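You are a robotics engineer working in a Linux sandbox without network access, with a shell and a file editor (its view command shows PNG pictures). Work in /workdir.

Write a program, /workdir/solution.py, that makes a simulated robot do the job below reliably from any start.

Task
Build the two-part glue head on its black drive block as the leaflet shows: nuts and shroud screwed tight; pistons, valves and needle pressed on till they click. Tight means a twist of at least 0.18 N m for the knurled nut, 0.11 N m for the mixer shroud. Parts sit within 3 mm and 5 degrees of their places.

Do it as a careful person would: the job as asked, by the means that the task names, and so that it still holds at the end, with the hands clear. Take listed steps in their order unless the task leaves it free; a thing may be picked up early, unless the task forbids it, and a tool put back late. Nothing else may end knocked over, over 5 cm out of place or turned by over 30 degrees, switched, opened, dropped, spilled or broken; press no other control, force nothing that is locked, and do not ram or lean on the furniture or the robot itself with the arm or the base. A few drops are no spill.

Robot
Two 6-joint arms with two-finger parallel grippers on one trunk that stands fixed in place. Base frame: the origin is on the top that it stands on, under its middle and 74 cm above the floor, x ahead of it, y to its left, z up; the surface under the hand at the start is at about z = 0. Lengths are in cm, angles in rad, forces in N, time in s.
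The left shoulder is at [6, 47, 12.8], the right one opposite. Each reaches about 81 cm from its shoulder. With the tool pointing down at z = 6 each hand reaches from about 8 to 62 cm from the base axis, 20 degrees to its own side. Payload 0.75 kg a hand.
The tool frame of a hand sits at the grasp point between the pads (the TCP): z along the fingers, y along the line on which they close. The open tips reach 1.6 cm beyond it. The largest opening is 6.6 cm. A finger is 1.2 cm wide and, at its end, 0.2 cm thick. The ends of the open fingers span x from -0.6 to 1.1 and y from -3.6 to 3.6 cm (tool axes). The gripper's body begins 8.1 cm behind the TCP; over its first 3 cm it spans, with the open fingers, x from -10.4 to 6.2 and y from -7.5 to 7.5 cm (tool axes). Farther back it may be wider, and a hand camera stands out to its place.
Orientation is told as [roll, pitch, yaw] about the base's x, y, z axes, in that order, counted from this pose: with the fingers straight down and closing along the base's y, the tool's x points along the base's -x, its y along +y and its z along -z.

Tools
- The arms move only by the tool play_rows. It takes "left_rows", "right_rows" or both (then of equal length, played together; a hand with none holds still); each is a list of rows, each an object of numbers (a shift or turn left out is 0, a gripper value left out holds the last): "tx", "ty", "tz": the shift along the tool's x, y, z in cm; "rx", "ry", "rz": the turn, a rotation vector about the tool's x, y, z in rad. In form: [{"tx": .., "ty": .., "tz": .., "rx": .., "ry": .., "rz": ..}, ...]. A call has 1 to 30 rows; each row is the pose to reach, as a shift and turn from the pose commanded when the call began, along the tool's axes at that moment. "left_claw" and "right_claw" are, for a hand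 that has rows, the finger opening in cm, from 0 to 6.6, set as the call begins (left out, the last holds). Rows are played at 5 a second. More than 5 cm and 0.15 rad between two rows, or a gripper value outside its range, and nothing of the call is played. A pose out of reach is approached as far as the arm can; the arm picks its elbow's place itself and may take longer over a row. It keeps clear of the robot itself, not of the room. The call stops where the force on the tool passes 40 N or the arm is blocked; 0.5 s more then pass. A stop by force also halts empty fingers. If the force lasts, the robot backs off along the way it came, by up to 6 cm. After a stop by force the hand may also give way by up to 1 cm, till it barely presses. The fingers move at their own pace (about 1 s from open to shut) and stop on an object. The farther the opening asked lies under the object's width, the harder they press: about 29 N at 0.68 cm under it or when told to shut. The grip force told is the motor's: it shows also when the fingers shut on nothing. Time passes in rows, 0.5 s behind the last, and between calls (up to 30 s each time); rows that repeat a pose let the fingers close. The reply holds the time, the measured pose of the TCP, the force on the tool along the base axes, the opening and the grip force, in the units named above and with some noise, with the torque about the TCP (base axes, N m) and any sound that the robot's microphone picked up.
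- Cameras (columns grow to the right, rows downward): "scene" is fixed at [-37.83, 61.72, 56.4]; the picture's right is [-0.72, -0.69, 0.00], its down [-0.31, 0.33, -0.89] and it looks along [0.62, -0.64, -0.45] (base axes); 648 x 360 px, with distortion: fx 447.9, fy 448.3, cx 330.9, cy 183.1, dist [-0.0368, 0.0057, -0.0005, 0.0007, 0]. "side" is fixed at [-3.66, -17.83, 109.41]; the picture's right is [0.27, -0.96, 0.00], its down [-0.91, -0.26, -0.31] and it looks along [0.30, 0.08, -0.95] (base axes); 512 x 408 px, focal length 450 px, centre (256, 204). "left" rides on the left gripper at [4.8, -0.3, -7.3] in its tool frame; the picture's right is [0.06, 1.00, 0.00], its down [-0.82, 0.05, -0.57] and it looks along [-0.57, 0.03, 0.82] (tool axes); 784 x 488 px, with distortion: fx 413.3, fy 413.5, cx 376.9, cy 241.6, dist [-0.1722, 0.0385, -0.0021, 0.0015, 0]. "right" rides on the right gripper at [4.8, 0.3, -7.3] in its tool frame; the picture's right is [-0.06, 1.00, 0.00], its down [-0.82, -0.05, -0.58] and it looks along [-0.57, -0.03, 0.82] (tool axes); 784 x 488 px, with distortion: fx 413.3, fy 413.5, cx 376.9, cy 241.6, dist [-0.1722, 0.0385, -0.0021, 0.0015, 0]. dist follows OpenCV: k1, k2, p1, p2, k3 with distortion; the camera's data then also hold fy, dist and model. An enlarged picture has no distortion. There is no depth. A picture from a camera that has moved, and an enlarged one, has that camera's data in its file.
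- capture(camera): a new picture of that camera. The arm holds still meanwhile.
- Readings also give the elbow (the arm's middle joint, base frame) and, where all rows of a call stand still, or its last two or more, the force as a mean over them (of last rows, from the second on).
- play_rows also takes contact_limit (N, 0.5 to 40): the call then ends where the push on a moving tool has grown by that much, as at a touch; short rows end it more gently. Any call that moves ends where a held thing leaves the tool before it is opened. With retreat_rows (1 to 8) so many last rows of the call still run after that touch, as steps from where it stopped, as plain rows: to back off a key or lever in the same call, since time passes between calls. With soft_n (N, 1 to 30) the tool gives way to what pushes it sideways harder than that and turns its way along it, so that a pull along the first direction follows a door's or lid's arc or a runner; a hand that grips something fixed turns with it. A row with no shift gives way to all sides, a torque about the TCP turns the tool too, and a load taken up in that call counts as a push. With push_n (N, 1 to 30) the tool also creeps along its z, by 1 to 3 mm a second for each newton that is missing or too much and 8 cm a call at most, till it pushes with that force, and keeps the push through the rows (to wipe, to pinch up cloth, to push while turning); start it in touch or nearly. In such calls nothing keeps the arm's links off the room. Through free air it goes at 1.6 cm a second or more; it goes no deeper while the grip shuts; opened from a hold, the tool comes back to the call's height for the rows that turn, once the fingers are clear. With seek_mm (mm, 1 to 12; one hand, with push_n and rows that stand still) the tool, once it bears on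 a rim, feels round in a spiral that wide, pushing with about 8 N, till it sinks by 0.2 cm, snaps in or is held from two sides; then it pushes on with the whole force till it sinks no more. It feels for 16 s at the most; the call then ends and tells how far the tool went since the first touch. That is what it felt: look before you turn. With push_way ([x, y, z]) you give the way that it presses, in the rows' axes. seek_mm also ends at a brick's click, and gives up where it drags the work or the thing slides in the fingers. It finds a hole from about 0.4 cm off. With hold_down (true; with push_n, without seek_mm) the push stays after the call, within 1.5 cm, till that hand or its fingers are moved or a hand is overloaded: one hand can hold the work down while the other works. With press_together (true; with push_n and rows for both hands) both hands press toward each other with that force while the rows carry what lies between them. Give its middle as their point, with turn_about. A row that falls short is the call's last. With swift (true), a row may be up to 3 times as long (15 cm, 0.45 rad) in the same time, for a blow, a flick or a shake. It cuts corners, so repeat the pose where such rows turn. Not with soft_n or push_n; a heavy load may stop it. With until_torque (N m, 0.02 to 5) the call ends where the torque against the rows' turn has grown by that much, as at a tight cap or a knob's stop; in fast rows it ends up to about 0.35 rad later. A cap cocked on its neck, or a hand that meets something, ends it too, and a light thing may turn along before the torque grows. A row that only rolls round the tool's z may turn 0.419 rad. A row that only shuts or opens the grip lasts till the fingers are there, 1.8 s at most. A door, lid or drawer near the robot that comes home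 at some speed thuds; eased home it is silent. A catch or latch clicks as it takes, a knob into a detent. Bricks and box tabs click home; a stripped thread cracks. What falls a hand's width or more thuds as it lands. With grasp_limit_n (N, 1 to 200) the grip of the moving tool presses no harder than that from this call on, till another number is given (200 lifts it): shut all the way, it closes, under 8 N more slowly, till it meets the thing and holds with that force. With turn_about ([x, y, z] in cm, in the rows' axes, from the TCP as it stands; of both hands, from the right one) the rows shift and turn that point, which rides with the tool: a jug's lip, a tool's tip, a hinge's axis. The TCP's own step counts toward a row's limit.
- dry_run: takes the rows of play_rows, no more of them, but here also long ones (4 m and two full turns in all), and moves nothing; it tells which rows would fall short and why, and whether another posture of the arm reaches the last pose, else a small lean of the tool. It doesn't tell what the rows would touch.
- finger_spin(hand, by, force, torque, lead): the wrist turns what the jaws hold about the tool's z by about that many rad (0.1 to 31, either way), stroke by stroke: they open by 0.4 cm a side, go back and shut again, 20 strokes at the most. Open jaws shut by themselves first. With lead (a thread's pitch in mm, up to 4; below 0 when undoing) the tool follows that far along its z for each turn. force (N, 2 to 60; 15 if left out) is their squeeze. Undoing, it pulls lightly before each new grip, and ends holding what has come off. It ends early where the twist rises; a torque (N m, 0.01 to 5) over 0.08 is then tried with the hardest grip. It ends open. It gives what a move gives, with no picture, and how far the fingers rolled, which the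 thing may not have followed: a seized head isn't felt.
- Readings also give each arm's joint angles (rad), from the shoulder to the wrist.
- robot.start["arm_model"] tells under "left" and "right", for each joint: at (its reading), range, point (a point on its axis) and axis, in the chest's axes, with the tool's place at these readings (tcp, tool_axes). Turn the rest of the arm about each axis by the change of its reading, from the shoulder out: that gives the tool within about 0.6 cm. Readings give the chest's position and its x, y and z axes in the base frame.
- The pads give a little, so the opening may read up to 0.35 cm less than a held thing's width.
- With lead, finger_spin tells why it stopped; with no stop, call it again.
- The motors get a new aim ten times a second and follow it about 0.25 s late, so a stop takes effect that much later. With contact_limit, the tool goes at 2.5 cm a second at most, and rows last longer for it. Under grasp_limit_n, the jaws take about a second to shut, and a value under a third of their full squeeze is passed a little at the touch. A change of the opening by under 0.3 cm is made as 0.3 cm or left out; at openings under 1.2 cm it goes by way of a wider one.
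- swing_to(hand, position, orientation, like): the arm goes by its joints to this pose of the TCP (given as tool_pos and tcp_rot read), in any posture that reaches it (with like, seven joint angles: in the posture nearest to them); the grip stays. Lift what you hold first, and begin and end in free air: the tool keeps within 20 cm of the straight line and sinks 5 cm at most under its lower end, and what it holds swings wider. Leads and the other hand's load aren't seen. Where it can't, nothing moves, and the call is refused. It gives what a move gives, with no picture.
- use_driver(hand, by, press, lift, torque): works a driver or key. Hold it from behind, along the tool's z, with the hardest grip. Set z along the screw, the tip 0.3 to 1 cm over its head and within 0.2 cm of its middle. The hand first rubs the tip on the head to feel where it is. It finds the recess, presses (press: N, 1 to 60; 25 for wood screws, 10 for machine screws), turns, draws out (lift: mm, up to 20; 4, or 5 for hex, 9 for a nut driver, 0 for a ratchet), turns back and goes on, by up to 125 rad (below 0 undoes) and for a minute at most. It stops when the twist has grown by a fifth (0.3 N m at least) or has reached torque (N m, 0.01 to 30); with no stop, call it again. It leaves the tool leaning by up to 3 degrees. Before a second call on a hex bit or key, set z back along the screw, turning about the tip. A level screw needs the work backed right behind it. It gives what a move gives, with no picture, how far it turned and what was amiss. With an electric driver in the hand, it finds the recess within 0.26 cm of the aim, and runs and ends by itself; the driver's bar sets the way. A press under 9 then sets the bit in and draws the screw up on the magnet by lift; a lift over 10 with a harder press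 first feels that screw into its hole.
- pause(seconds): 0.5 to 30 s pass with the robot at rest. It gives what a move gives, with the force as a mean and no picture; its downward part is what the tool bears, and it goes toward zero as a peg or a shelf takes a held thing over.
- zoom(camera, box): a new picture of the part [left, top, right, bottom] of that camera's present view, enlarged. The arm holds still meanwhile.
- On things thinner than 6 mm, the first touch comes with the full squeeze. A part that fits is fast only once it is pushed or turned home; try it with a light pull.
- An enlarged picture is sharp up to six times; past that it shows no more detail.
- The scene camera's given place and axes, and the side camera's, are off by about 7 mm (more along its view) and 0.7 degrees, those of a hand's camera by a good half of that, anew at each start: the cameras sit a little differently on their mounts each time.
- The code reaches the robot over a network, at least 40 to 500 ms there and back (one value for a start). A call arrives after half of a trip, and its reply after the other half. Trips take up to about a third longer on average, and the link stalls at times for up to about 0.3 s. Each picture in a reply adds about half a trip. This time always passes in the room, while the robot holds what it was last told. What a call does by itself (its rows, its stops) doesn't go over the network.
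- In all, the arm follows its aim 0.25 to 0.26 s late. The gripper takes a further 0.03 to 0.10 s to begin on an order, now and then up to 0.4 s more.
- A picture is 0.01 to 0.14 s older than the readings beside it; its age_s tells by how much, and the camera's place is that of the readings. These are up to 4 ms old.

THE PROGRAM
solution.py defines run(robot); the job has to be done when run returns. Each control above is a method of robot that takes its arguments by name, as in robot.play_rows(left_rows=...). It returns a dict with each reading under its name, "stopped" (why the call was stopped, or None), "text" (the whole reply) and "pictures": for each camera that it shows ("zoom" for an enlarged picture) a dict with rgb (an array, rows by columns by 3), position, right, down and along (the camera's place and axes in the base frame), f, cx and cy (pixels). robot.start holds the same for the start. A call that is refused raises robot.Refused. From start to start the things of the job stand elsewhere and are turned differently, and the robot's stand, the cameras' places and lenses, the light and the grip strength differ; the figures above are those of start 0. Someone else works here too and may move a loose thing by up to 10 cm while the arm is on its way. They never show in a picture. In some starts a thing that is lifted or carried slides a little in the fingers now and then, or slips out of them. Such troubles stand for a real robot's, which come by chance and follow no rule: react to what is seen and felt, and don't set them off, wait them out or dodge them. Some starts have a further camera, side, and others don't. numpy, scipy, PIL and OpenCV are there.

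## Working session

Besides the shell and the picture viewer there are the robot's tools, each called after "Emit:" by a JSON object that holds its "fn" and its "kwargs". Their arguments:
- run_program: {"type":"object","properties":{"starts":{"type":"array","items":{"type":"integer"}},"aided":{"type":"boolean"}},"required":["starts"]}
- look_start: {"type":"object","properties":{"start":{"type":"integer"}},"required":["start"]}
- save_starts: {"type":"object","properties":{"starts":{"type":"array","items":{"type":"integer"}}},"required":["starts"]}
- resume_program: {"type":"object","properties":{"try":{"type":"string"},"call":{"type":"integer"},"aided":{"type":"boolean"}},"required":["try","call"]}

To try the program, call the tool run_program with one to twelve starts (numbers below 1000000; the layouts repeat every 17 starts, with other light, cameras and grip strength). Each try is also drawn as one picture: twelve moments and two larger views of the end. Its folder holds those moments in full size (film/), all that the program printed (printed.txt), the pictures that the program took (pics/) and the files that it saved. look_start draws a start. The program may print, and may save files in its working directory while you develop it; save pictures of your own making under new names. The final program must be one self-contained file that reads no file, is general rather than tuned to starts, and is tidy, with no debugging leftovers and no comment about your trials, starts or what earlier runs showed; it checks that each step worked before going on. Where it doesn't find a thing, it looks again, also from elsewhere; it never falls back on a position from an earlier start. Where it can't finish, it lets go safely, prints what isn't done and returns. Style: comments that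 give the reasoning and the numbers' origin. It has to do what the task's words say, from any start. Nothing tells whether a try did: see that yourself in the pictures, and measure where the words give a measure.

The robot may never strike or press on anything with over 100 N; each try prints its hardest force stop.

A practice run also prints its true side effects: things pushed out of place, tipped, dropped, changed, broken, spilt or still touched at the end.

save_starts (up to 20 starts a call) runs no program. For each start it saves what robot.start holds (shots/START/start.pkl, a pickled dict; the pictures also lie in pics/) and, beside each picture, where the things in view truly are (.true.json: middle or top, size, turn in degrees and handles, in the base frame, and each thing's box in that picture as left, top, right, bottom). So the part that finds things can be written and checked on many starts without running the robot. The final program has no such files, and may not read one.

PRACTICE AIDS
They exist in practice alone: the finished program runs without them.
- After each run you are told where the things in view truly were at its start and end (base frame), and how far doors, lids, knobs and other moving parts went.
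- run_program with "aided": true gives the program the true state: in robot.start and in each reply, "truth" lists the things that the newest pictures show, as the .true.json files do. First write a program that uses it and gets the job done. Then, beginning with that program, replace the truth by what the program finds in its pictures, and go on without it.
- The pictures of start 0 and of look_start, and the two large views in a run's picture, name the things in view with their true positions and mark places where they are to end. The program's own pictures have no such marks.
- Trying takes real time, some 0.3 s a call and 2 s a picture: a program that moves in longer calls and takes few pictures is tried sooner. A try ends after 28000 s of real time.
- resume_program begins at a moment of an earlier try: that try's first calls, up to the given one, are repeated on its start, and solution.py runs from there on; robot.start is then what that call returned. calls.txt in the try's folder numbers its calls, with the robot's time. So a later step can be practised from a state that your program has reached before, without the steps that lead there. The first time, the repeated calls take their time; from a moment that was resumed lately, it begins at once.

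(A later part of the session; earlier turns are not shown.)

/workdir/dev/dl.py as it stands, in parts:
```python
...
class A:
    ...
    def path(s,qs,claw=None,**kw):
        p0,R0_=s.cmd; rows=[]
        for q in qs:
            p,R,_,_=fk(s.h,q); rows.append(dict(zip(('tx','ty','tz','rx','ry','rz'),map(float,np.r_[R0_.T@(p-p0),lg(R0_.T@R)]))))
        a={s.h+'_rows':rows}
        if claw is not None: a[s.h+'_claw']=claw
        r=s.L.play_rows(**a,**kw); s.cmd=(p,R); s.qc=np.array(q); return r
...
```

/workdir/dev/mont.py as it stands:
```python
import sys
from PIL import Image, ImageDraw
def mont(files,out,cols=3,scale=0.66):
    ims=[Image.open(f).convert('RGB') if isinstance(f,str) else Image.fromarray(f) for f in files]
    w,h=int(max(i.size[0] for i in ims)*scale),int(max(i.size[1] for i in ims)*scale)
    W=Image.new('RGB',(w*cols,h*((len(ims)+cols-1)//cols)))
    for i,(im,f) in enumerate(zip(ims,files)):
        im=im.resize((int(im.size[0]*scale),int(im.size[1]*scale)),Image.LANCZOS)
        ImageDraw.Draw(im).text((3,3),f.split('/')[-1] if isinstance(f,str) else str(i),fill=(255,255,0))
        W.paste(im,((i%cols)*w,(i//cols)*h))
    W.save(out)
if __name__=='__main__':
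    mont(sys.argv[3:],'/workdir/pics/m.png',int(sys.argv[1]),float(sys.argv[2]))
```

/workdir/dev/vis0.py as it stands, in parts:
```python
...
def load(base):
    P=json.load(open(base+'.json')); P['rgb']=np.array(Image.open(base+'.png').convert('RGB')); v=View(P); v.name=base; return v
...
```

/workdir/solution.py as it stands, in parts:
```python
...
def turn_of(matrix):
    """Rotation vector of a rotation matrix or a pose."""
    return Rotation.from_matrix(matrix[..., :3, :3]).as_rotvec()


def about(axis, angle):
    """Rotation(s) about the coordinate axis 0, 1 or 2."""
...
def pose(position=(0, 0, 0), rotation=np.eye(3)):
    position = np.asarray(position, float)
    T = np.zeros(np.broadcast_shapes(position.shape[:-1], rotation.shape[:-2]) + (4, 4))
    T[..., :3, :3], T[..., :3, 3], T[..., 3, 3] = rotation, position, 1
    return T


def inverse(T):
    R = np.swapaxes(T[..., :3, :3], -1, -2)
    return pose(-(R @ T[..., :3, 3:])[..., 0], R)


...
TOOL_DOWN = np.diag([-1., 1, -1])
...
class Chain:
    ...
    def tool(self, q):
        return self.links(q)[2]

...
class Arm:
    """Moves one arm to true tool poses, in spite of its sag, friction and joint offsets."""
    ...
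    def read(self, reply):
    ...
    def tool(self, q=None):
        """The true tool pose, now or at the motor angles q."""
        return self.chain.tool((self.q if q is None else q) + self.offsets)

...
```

```bash
cd /workdir; ls runs/022_start1/pics/*.png | tail -5; python3 - <<'E'
import cv2,glob,sys; sys.path.insert(0,'dev')
from mont import mont
from PIL import Image; import numpy as np
def crop(f,x0,y0,x1,y1,k): return cv2.resize(np.array(Image.open(f).convert('RGB'))[y0:y1,x0:x1],None,fx=k,fy=k,interpolation=cv2.INTER_CUBIC)
fs=sorted(glob.glob('runs/022_start1/pics/*left.png'))
ims=[np.array(Image.open(f).convert('RGB')) for f in fs[-4:]]
ims.append(crop('shots/14/pics/000_left.png',230,230,490,392,3)); ims.append(crop('runs/021_start1/pics/413_left.png',260,300,520,462,3))
mont(ims,'pics/m.png',2,1)
E
```

```text
runs/022_start1/pics/386_left.png
runs/022_start1/pics/397_left.png
runs/022_start1/pics/414_left.png
runs/022_start1/pics/415_scene.png
runs/022_start1/pics/417_left.png
```

View /workdir/pics/m.png

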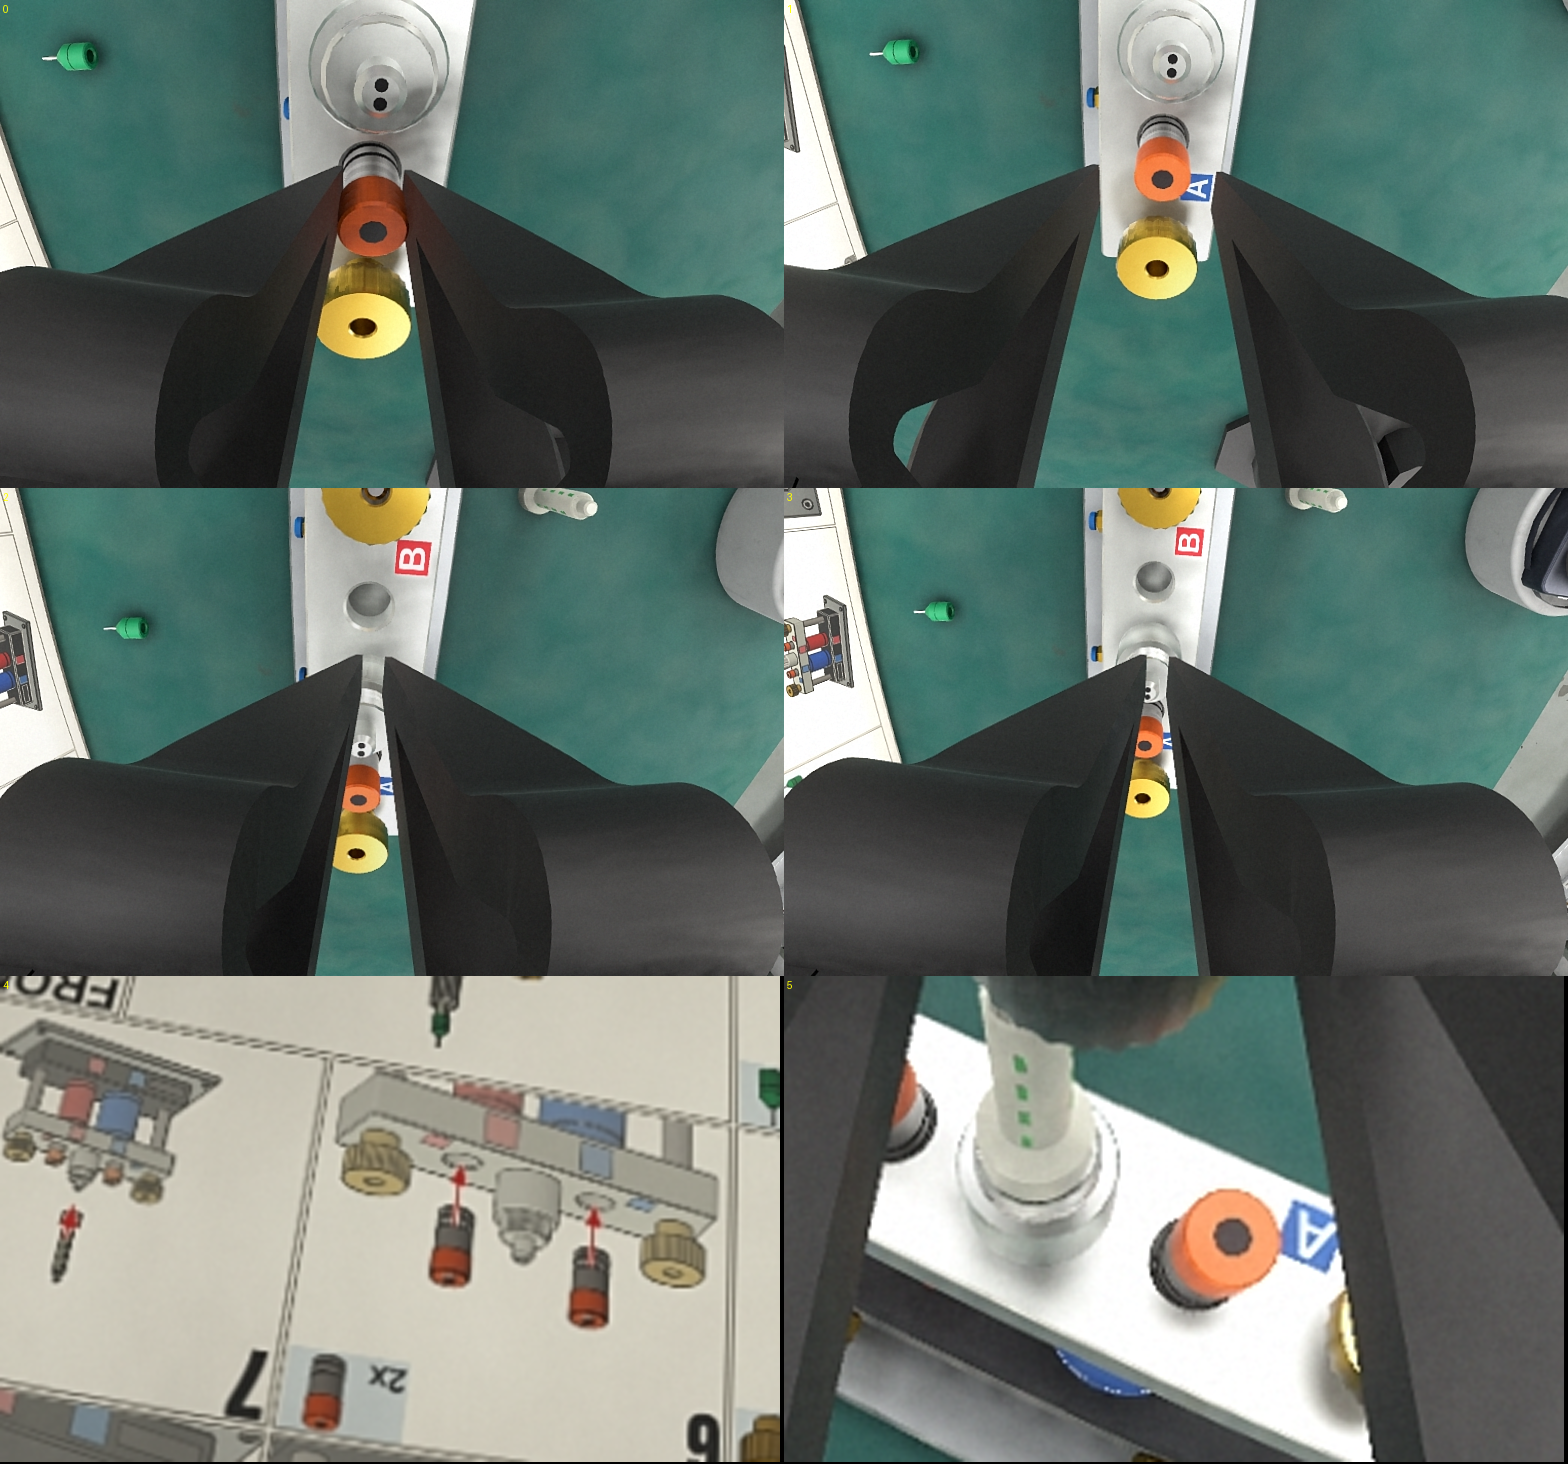

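```bash
cd /workdir
python3 - <<'E'
import sys,pickle; sys.path[:0]=['/workdir','/workdir/dev']; sys.dont_write_bytecode=True
from solution import *
np.set_printoptions(precision=3,suppress=True,linewidth=200)
for n in (0,1,2,5,9,14):
    s=pickle.load(open(f'shots/{n}/start.pkl','rb'))
    for h in('left','right'):
        P=s['pictures'][h]; C=pose(P['position'],np.array([P['right'],P['down'],P['along']]).T); T=pose(s[h+'_tool_pos'],Rotation.from_euler('xyz',s[h+'_tcp_rot']).as_matrix()@TOOL_DOWN); M=inverse(T)@C
        print(n,h,M[:3,3],turn_of(M),P['f'],P['fy'],P['cx'],P['cy'],P['dist'],P['rgb'].shape)
    print(s['chest position'],s['arm_model']['left']['joints'][0] if 'joints' in s['arm_model']['left'] else list(s['arm_model']['left'])[:3])
E
```

```text
0 left [ 4.708 -0.363 -7.344] [-0.49  -0.46   1.461] 413.3 413.5 376.9 241.6 [-0.172  0.038 -0.002  0.002  0.   ] (488, 784, 3)
0 right [ 4.775  0.295 -7.319] [-0.47  -0.499  1.574] 413.3 413.5 376.9 241.6 [-0.172  0.038 -0.002  0.002  0.   ] (488, 784, 3)
[-0.01, 0.01, 12.79] ['at', 'range', 'point']
1 left [ 4.751 -0.309 -7.351] [-0.49  -0.461  1.459] 413.3 413.5 376.9 241.6 [-0.172  0.038 -0.002  0.002  0.   ] (488, 784, 3)
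1 right [ 4.797  0.3   -7.314] [-0.469 -0.497  1.573] 413.3 413.5 376.9 241.6 [-0.172  0.038 -0.002  0.002  0.   ] (488, 784, 3)
[0.01, 0.0, 12.81] ['at', 'range', 'point']
2 left [ 4.856 -0.311 -7.359] [-0.492 -0.462  1.461] 413.3 413.5 376.9 241.6 [-0.172  0.038 -0.002  0.002  0.   ] (488, 784, 3)
2 right [ 4.749  0.282 -7.284] [-0.471 -0.499  1.575] 413.3 413.5 376.9 241.6 [-0.172  0.038 -0.002  0.002  0.   ] (488, 784, 3)
[0.0, -0.01, 12.81] ['at', 'range', 'point']
5 left [ 4.816 -0.344 -7.29 ] [-0.49  -0.462  1.46 ] 413.3 413.5 376.9 241.6 [-0.172  0.038 -0.002  0.002  0.   ] (488, 784, 3)
5 right [ 4.791  0.301 -7.308] [-0.469 -0.498  1.575] 413.3 413.5 376.9 241.6 [-0.172  0.038 -0.002  0.002  0.   ] (488, 784, 3)
[-0.01, -0.0, 12.79] ['at', 'range', 'point']
9 left [ 5.123 -0.26  -7.148] [-0.491 -0.461  1.46 ] 413.3 413.5 376.9 241.6 [-0.172  0.038 -0.002  0.002  0.   ] (488, 784, 3)
9 right [ 4.755  0.261 -7.35 ] [-0.469 -0.497  1.574] 413.3 413.5 376.9 241.6 [-0.172  0.038 -0.002  0.002  0.   ] (488, 784, 3)
[-0.0, -0.01, 12.82] ['at', 'range', 'point']
14 left [ 4.845 -0.201 -7.35 ] [-0.49  -0.463  1.459] 413.3 413.5 376.9 241.6 [-0.172  0.038 -0.002  0.002  0.   ] (488, 784, 3)
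14 right [ 4.78   0.273 -7.32 ] [-0.471 -0.5    1.573] 413.3 413.5 376.9 241.6 [-0.172  0.038 -0.002  0.002  0.   ] (488, 784, 3)
[-0.01, 0.01, 12.79] ['at', 'range', 'point']
```

```bash
cd /workdir; python3 - <<'E'
import sys,pickle; sys.path[:0]=['/workdir','/workdir/dev']; sys.dont_write_bytecode=True
from solution import *
np.set_printoptions(precision=4,suppress=True,linewidth=200)
M={'left':[],'right':[]}; E={'left':[],'right':[]}
for run in('018','021'):
    L=pickle.load(open(f'runs/{run}_start1/log.pkl','rb'))
    class R: start=L[0][2]
    A={h:Arm(R,h) for h in M}
    for n,k,r in L[1:]:
        if 'left_tool_pos' in r:
            for a in A.values(): a.read(r)
        elif n=='capture' and k['camera'] in M:
            h=k['camera']; P=r['pictures'][h]; C=pose(P['position'],np.array([P['right'],P['down'],P['along']]).T); m=inverse(A[h].chain.tool(A[h].q))@C; M[h].append(np.r_[m[:3,3],turn_of(m)])
for h in M:
    m=np.array(M[h]); print(h,len(m),np.median(m,0),m.std(0),np.abs(m-np.median(m,0)).max(0))
E
```

```text
left 39 [ 4.7563 -0.2656 -7.3229 -0.4906 -0.4616  1.4579] [0.0448 0.0483 0.0355 0.0008 0.0011 0.0013] [0.1097 0.1444 0.0938 0.0021 0.0027 0.0046]
right 29 [ 4.7735  0.2995 -7.3166 -0.4694 -0.4988  1.5746] [0.0261 0.0297 0.0398 0.0017 0.0008 0.0017] [0.0595 0.0719 0.1788 0.0062 0.0027 0.0051]
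```

```bash
cd /workdir; grep -n "def mount" -A6 dev/kin1.py; grep -n "mount(" dev/kin1.py | head -5; python3 - <<'E'
import sys,pickle; sys.path[:0]=['/workdir','/workdir/dev']; sys.dont_write_bytecode=True
from solution import *
np.set_printoptions(precision=4,suppress=True,linewidth=200)
for g in(-1,1): print(turn_of(about(2,g*.06)@about(1,-.612)@about(2,np.pi/2)))
P=pickle.load(open('shots/1/start.pkl','rb'))['pictures']['right']; print(P['dist'],{k:P[k] for k in P if k not in('rgb',)})
E
python3 dev/mont.py 2 1 runs/021_start1/pics/{381_left,389_left,355_right,362_right}.png
```

```text
13:def mount(h):
14-    g=1 if h=='left' else -1
15-    R=np.array([[.06*g,.998,0],[-.816,.049*g,-.575],[-.5745,.0345*g,.818]]).T; u,_,v=np.linalg.svd(R); return u@v,np.array([4.77,-.27*g,-7.32])
16-def campose(h,q,x):
17-    p,R,_,_=fk(h,q+x[:6]); Rm,tm=mount(h)
18-    Rb=rv(x[15:18]); p=Rb@(p-SH[h])+SH[h]+x[6:9]; R=Rb@R
19-    return R@rv(x[12:15])@Rm, p+R@(tm+x[9:12])
13:def mount(h):
17:    p,R,_,_=fk(h,q+x[:6]); Rm,tm=mount(h)
[-0.4896 -0.4611  1.4595]
[-0.4685 -0.4975  1.5747]
[-0.1722  0.0385 -0.0021  0.0015  0.    ] {'position': array([ 25.38, -46.7 ,  39.86]), 'right': array([ 0.0555,  0.9985, -0.0024]), 'down': array([ 0.8238, -0.0445,  0.565 ]), 'along': array([ 0.5641, -0.0333, -0.8251]), 'f': 413.3, 'cx': 376.9, 'cy': 241.6, 'fy': 413.5, 'dist': array([-0.1722,  0.0385, -0.0021,  0.0015,  0.    ]), 'model': 'radial', 'age_s': 0.045}
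```

View /workdir/pics/m.png

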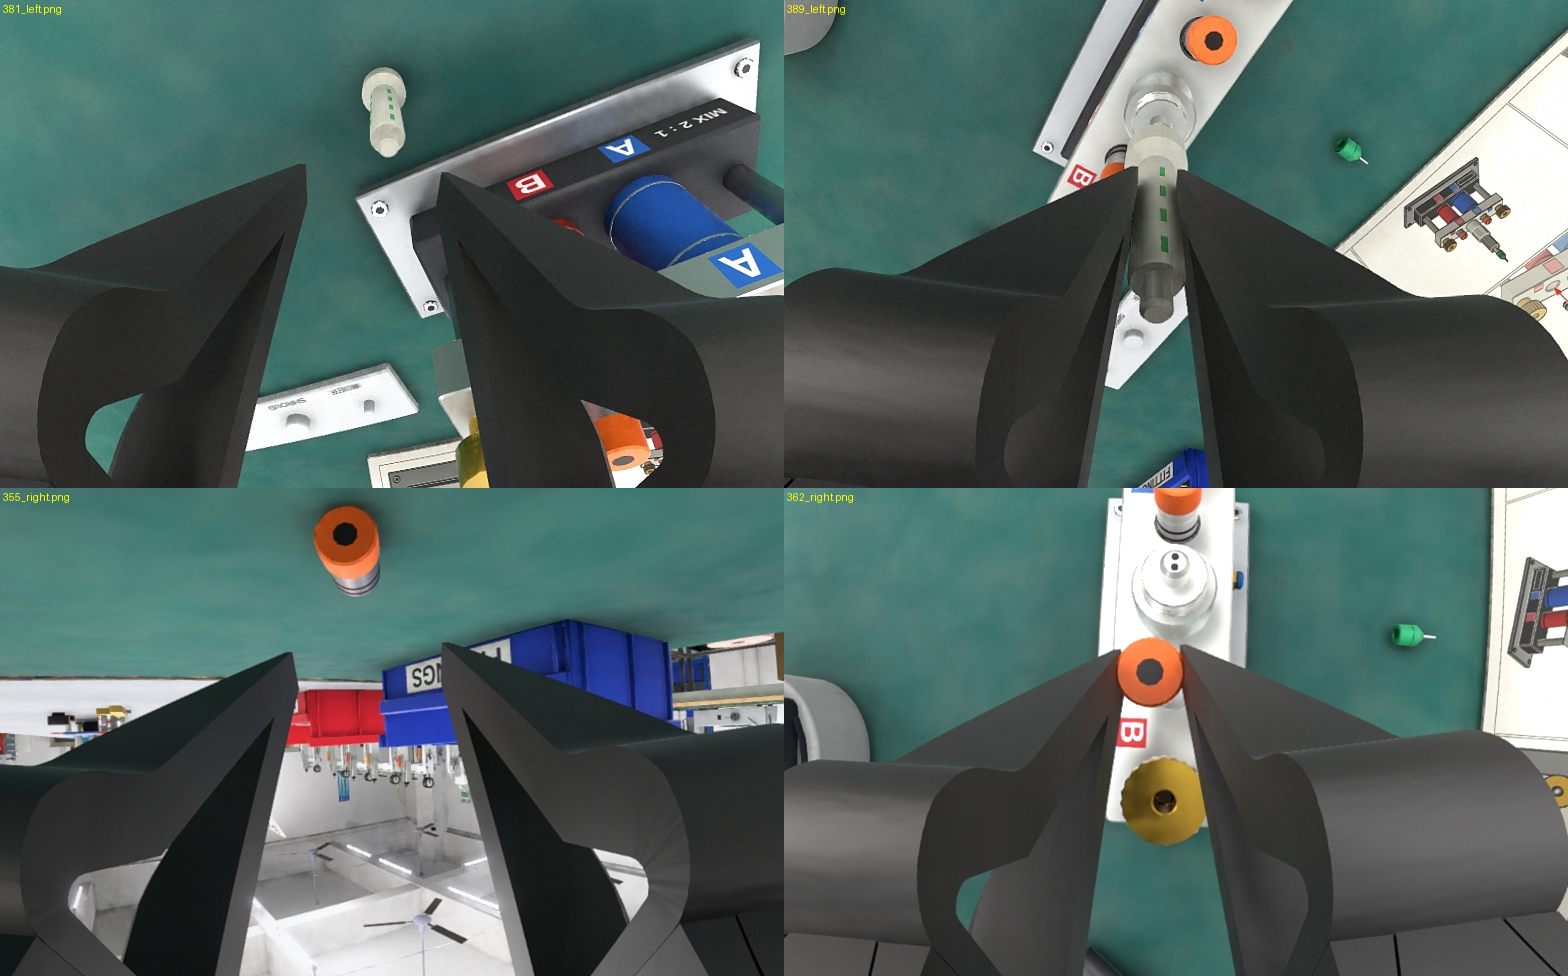

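```bash
cd /workdir; ls; wc -l src/*.py exp/*.py dev/*.py
```

```text
dev
exp
pics
runs
shots
solution.py
src
start0
   15 src/00_head.py
  117 src/10_geometry.py
  195 src/20_arm.py
  177 src/30_things.py
  170 src/40_grasps.py
   55 exp/common.py
   18 exp/e1.py
   20 exp/e2.py
   17 exp/e3.py
   22 exp/e4.py
   30 exp/e5.py
   14 exp/e6.py
  161 dev/ba.py
   56 dev/blockfit.py
   15 dev/blocks.py
    4 dev/build.py
   97 dev/dl.py
   32 dev/fric.py
   15 dev/fric2.py
   19 dev/grip1.py
   33 dev/kin1.py
    9 dev/layouts.py
   29 dev/mock.py
   13 dev/mont.py
   16 dev/plandiag.py
   44 dev/plantest.py
   35 dev/rough.py
   10 dev/showlog.py
   96 dev/vis0.py
 1534 total
```

```bash
cd /workdir; cat src/00_head.py src/10_geometry.py src/20_arm.py
```

```text
"""Builds the two-part glue head on its drive block.

Lengths are in cm, angles in rad, forces in N.  A pose is a 4x4 matrix.
"""
import cv2
import numpy as np
from scipy.optimize import least_squares, lsq_linear
from scipy.sparse.csgraph import dijkstra
from scipy.spatial.transform import Rotation

X, Y, Z = np.eye(3)


class Trouble(Exception):
    """A step did not work out; the caller decides whether to try again."""
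# ---------------------------------------------------------------- geometry

def unit(v):
    v = np.asarray(v, float)
    return v / (np.linalg.norm(v, axis=-1, keepdims=True) + 1e-12)


def turn(vector):
    """Rotation matrix of a rotation vector."""
    return Rotation.from_rotvec(np.asarray(vector, float)).as_matrix()


def turn_of(matrix):
    """Rotation vector of a rotation matrix or a pose."""
    return Rotation.from_matrix(matrix[..., :3, :3]).as_rotvec()


def about(axis, angle):
    """Rotation(s) about the coordinate axis 0, 1 or 2."""
    c, s = np.cos(angle), np.sin(angle)
    i, j = (axis + 1) % 3, (axis + 2) % 3
    R = np.zeros(np.shape(angle) + (3, 3))
    R[..., axis, axis] = 1
    R[..., i, i], R[..., j, j], R[..., j, i], R[..., i, j] = c, c, s, -s
    return R


def pose(position=(0, 0, 0), rotation=np.eye(3)):
    position = np.asarray(position, float)
    T = np.zeros(np.broadcast_shapes(position.shape[:-1], rotation.shape[:-2]) + (4, 4))
    T[..., :3, :3], T[..., :3, 3], T[..., 3, 3] = rotation, position, 1
    return T


def inverse(T):
    R = np.swapaxes(T[..., :3, :3], -1, -2)
    return pose(-(R @ T[..., :3, 3:])[..., 0], R)


def carry(T, points):
    """Points of the frame T, told in T's parent frame."""
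    return np.asarray(points, float) @ np.swapaxes(T[..., :3, :3], -1, -2) + (
        T[..., None, :3, 3] if T.ndim > 2 else T[:3, 3])


def shifted(T, by):
    return pose(by) @ T


def aligning(a, b):
    """The smallest rotation that takes the direction a to the direction b."""
    axis = np.cross(unit(a), unit(b))
    angle = np.arctan2(np.linalg.norm(axis), unit(a) @ unit(b))
    return turn(unit(axis if np.linalg.norm(axis) > 1e-9 else np.cross(a, [.6, .8, .1])) * angle)


def angle_between(a, b):
    return np.arccos(np.clip((unit(a) * unit(b)).sum(-1), -1, 1))


# ---------------------------------------------------------------- kinematics
# Sizes and axes are those of robot.start["arm_model"].  The left arm mirrors the right one.

TOOL_DOWN = np.diag([-1., 1, -1])
UPPER_ARM, FOREARM, HAND = np.array([6., 0, 30]), 30., 19.98
# The waist may only turn from -1.14 to 1.34 before the arm meets its own stand.  The wrist is kept
# bent one way, off the straight posture where rows would leave its two roll joints undecided.
JOINT_LOW = np.array([-1.05, -1.2, .45, -2.4, .2, -2.95])
JOINT_HIGH = np.array([1.325, 1.15, 2.95, 2.4, 2.12, 2.95])


class Chain:
    """Closed-form kinematics of one arm, for one posture or an array of them."""

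    def __init__(self, side):
        self.mirror = -1 if side == 'left' else 1
        self.shoulder = np.array([6, -47 * self.mirror, 12.8])

    def links(self, q):
        """Elbow, wrist and tool pose."""
        q = np.moveaxis(np.asarray(q, float), -1, 0)
        R = about(2, self.mirror * q[0]) @ about(1, q[1])
        elbow = self.shoulder + R @ UPPER_ARM
        R = R @ about(1, q[2])
        wrist = elbow + R[..., 2] * FOREARM
        R = R @ about(2, self.mirror * q[3]) @ about(1, q[4]) @ about(2, self.mirror * q[5])
        return elbow, wrist, pose(wrist + R[..., 2] * HAND, R)

    def tool(self, q):
        return self.links(q)[2]

    def solve(self, T):
        """Joint angles for a tool pose; NaN where it is beyond the stretched arm."""
        upper, bend = np.linalg.norm(UPPER_ARM), np.arctan2(UPPER_ARM[0], UPPER_ARM[2])
        x, y, z = np.moveaxis(T[..., :3, 3] - T[..., :3, 2] * HAND - self.shoulder, -1, 0)
        waist, out = np.arctan2(y, x), np.hypot(x, y)
        span = np.hypot(out, z)
        with np.errstate(invalid='ignore'):
            lift = np.arctan2(out, z) - bend - np.arccos(
                (upper ** 2 + span ** 2 - FOREARM ** 2) / (2 * upper * span))
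            elbow = np.pi + bend - np.arccos(
                (upper ** 2 + FOREARM ** 2 - span ** 2) / (2 * upper * FOREARM))
        M = np.swapaxes(about(2, waist) @ about(1, lift + elbow), -1, -2) @ T[..., :3, :3]
        return np.stack([self.mirror * waist, lift, elbow,
                         self.mirror * np.arctan2(M[..., 1, 2], M[..., 0, 2]),
                         np.arccos(np.clip(M[..., 2, 2], -1, 1)),
                         self.mirror * np.arctan2(M[..., 2, 1], -M[..., 2, 0])], -1)

    def jacobian(self, q):
        """Shift of the TCP and turn of the tool, in base axes, for each joint."""
        T, moved = self.tool(q), self.tool(q + 1e-5 * np.eye(6))
        return np.c_[moved[:, :3, 3] - T[:3, 3], turn_of(moved @ inverse(T))].T / 1e-5


def joint_room(q):
    """How far a posture is from the nearest joint limit; negative outside or out of reach."""
    return np.nan_to_num(np.minimum(q - JOINT_LOW, JOINT_HIGH - q).min(-1), nan=-1.)
# ---------------------------------------------------------------- one arm

OPEN = 6.6
ROW_KEYS = ('tx', 'ty', 'tz', 'rx', 'ry', 'rz')
# N m per rad by which each joint gives way, as the force readings show it.
STIFFNESS = np.array([43., 265, 227, 78, 37, 10.4])


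def gap(a, b):
    """Shift and turn, in base axes, from the pose b to the pose a."""
    return np.r_[a[:3, 3] - b[:3, 3], turn_of(a @ inverse(b))]


class Arm:
    """Moves one arm to true tool poses, in spite of its sag, friction and joint offsets."""

    def __init__(self, robot, side):
        self.robot, self.side, self.chain = robot, side, Chain(side)
        self.offsets = np.zeros(6)   # true joint angle minus the motor's reading
        self.slack = np.zeros(6)     # where each joint stands in its friction band, -1 to 1
        self.bias = np.zeros(6)      # lead of the commanded pose that the model doesn't explain
        self.claw = OPEN
        self.read(robot.start)
        self.aim = self.aim_for(self.q)   # the commanded pose, to which rows are relative

    def read(self, reply):
        def value(name):
            return np.array(reply[f'{self.side}_{name}'], float)
        q = np.delete(value('joint angles'), 2)   # the third reading is no joint of this arm
        told = pose(value('tool_pos'), Rotation.from_euler('xyz', value('tcp_rot')).as_matrix() @ TOOL_DOWN)
        # The angles come in steps of 1.5 mrad, the position to 0.1 mm: use both.
        weight = np.repeat([100., 1000.], 3)
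        self.q = q + np.linalg.lstsq(np.r_[self.chain.jacobian(q) * weight[:, None], np.eye(6) * 1600],
                                     np.r_[gap(told, self.chain.tool(q)) * weight, np.zeros(6)], rcond=None)[0]
        self.opening, self.force, self.torque = float(value('opening')), value('contact_force'), value('torque')
        self.reply = reply

    def tool(self, q=None):
        """The true tool pose, now or at the motor angles q."""
        return self.chain.tool((self.q if q is None else q) + self.offsets)

    def solve(self, T):
        return self.chain.solve(T) - self.offsets

    def drag(self, q):
        """Each joint's sag, and half the width of its friction band.

        Measured by moving to and fro in free air: the sag goes with the moment of the arm's weight,
        and so does the shoulder's friction.
        """
        elbow, wrist, T = self.chain.links(q + np.r_[np.zeros((1, 6)), 1e-4 * np.eye(6)])
        height = elbow[:, 2] + .3 * wrist[:, 2] + 1.2 * T[:, 2, 3]
        moment = (height[1:] - height[0]) / 1e-2
        return .021 * moment, np.array([1.6, 3 + 11 * abs(moment[1]), 6.5, 3.2, 3.6, 1.8]) / 1000

    def aim_for(self, q, slack=0.):
        """The pose to command so that the motors come to the angles q."""
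        sag, friction = self.drag(q)
        T = self.chain.tool(q + sag + slack * friction)
        return pose(T[:3, 3] + self.bias[:3], turn(self.bias[3:]) @ T[:3, :3])

    def play(self, aims, claw=None, **options):
        """Plays commanded poses as rows, 30 to a call.  Tells whether all of them were played."""
        rows, last = [], self.aim
        for aim in aims:   # rows may be 5 cm and 0.15 rad long
            step = gap(aim, last)
            count = int(max(np.linalg.norm(step[:3]) / 4.8, np.linalg.norm(step[3:]) / .145)) + 1
            rows += [pose(last[:3, 3] + step[:3] * k / count, turn(step[3:] * k / count) @ last[:3, :3])
                     for k in range(1, count + 1)]
            last = aim
        for part in np.array_split(np.array(rows), -(-len(rows) // 30)):
            steps = inverse(self.aim) @ part
            arguments = {f'{self.side}_rows': [dict(zip(ROW_KEYS, map(float, row)))
                                               for row in np.c_[steps[:, :3, 3], turn_of(steps)]]}
            if claw is not None:
                self.claw = arguments[f'{self.side}_claw'] = float(np.clip(claw, 0, OPEN))
            self.read(self.robot.play_rows(**arguments, **options))
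            self.aim, claw = part[-1], None
            if self.reply.get('stopped') or 'out of reach' in self.reply['text']:
                self.rebase()
                return False
        return True

    def rebase(self):
        """After a stop the robot commands the pose that it measures."""
        self.slack, self.bias = np.zeros(6), np.zeros(6)
        self.aim = self.chain.tool(self.q)

    def follow(self, postures, pace=3.5, claw=None, free=True, **options):
        """Moves along a joint path in rows of about `pace` cm.  Tells whether it got to the end.

        The aim leads each joint by its sag and friction.  In free air, what is then left between
        aim and reading is kept as the bias for the next move.
        """
        aims, slack, q = [], self.slack, self.q
        for goal in postures:
            fine = np.linspace(q, goal, 9)
            T = self.chain.tool(fine)
            step = inverse(T[:-1]) @ T[1:]
            count = int(8 * max(np.linalg.norm(step[:, :3, 3], axis=1).max() / pace,
                                np.linalg.norm(turn_of(step), axis=1).max() / .125,
                                np.abs(fine[1] - fine[0]).max() / .16)) + 1
            for row in np.linspace(q, goal, count + 1)[1:]:
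                slack = np.clip(slack + (goal - q) / count / .0012, -1, 1)
                aims.append(self.aim_for(row, slack))
            q = goal
        if not self.play(aims, claw, **options):
            return False
        self.slack = slack
        if free:
            self.bias += gap(self.aim, self.aim_for(self.q, slack))
        return True

    def line(self, goal, step=1.):
        """Postures along the straight line from the present tool pose to the goal."""
        T = self.tool()
        way = gap(goal, T)
        share = np.linspace(0, 1, int(max(np.linalg.norm(way[:3]) / step, np.linalg.norm(way[3:]) / .1)) + 2)[1:, None]
        postures = self.solve(pose(T[:3, 3] + share * way[:3], turn(share * way[3:]) @ T[:3, :3]))
        if np.isnan(postures).any() or np.abs(np.diff(np.r_[[self.q], postures], axis=0)).max() > 1:
            raise Trouble('a straight move leaves the reach of the arm')
        return postures

    def slide(self, goal, pace=1.5, claw=None, **options):
        """Moves the tool straight to the goal through free air."""
        if not self.follow(self.line(goal, pace * .95), pace, claw, **options):
            raise Trouble('the hand met something')

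    def miss(self, goal, point):
        """How far a point of the tool, and its turn, are from where the goal has them."""
        return gap(goal @ pose(point), self.tool() @ pose(point))

    def nudge(self, goal, point, way):
        """One small correction that puts sideways accuracy first.

        Turning a big joint round means crossing its whole friction band, which spoils more than it
        mends; so those only go on the way they last went, and the others make up for them.
        """
        J = self.chain.jacobian(self.q + self.offsets)
        J[:3] += np.cross(J[3:].T, self.tool()[:3, :3] @ point).T
        weight = np.diag([0, 0, 0, 150., 150, 150])
        weight[:3, :3] = 50 * np.eye(3) - 42 * np.outer(way, way)
        one_way = np.sign(self.slack) * [0, 1, 1, 0, 1, 0]
        step = lsq_linear(np.r_[weight @ J, np.eye(6) * 60], np.r_[weight @ self.miss(goal, point), np.zeros(6)],
                          (np.where(one_way > 0, 0, -np.inf), np.where(one_way < 0, 0, np.inf))).x
        if not self.follow([self.q + step] * 2):
            raise Trouble('the hand met something')

    def creep(self, goal, within, point=np.zeros(3), way=-Z, **options):
        """Arrives at the goal along `way`, in ever smaller steps that each mend the last one's error."""
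        if self.miss(goal, point)[:3] @ way > 1.1:
            self.slide(shifted(goal, -.7 * way), **options)
        for left in (.35, .12, .04, 0, 0):
            miss = self.miss(goal, point)[:3]
            along = miss @ way
            if np.linalg.norm(miss - along * way) < within and along < .1 + within:
                break
            self.nudge(shifted(goal, -min(left, max(along - .1, 0)) * way), point, way)

    def pushing(self, force, q, point=np.zeros(3)):
        """The pose to command so that a point of the tool, held at the posture q, exerts a force."""
        load = np.r_[force, np.cross(self.tool(q)[:3, :3] @ point, force)]
        bend = self.chain.jacobian(q).T @ load / 100 / STIFFNESS
        return self.aim_for(q + bend, np.clip(bend / .01, -1, 1))

    def ramp(self, aim, rows):
        """Commanded poses that lead evenly from the present one to another."""
        way = gap(aim, self.aim)
        return [pose(self.aim[:3, 3] + way[:3] * k / rows, turn(way[3:] * k / rows) @ self.aim[:3, :3])
                for k in range(1, rows + 1)]

    def press(self, force, goal, point, rows=3):
        """Pushes a point of the tool down with about this force, and steers it over the goal meanwhile."""
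        aim = self.pushing(-force * Z, self.solve(shifted(goal, -Z * self.miss(goal, point)[2])), point)
        return self.play(self.ramp(aim, rows) + [aim])

    def relax(self):
        """Takes the strain out of the arm, so that it doesn't jump when the fingers open."""
        self.slack = np.zeros(6)
        self.play(self.ramp(self.aim_for(self.q), 2))

    def roll(self, angle, claw=None, wait=0, **options):
        """Turns the last joint alone, once the fingers have had `wait` rows to move.  Tells if it got there."""
        angles = np.r_[np.zeros(wait), np.linspace(0, angle, 2 + int(abs(angle) / .41))[1:]]
        arguments = {f'{self.side}_rows': [{'rz': float(value)} for value in angles]}
        if claw is not None:
            self.claw = arguments[f'{self.side}_claw'] = float(claw)
        self.read(self.robot.play_rows(**arguments, **options))
        self.aim = self.aim @ pose(rotation=about(2, angle))
        if self.reply.get('stopped'):
            self.rebase()
        return not self.reply.get('stopped')

    def grip(self, claw, rows=1, **options):
        self.play([self.aim] * rows, claw, **options)
```

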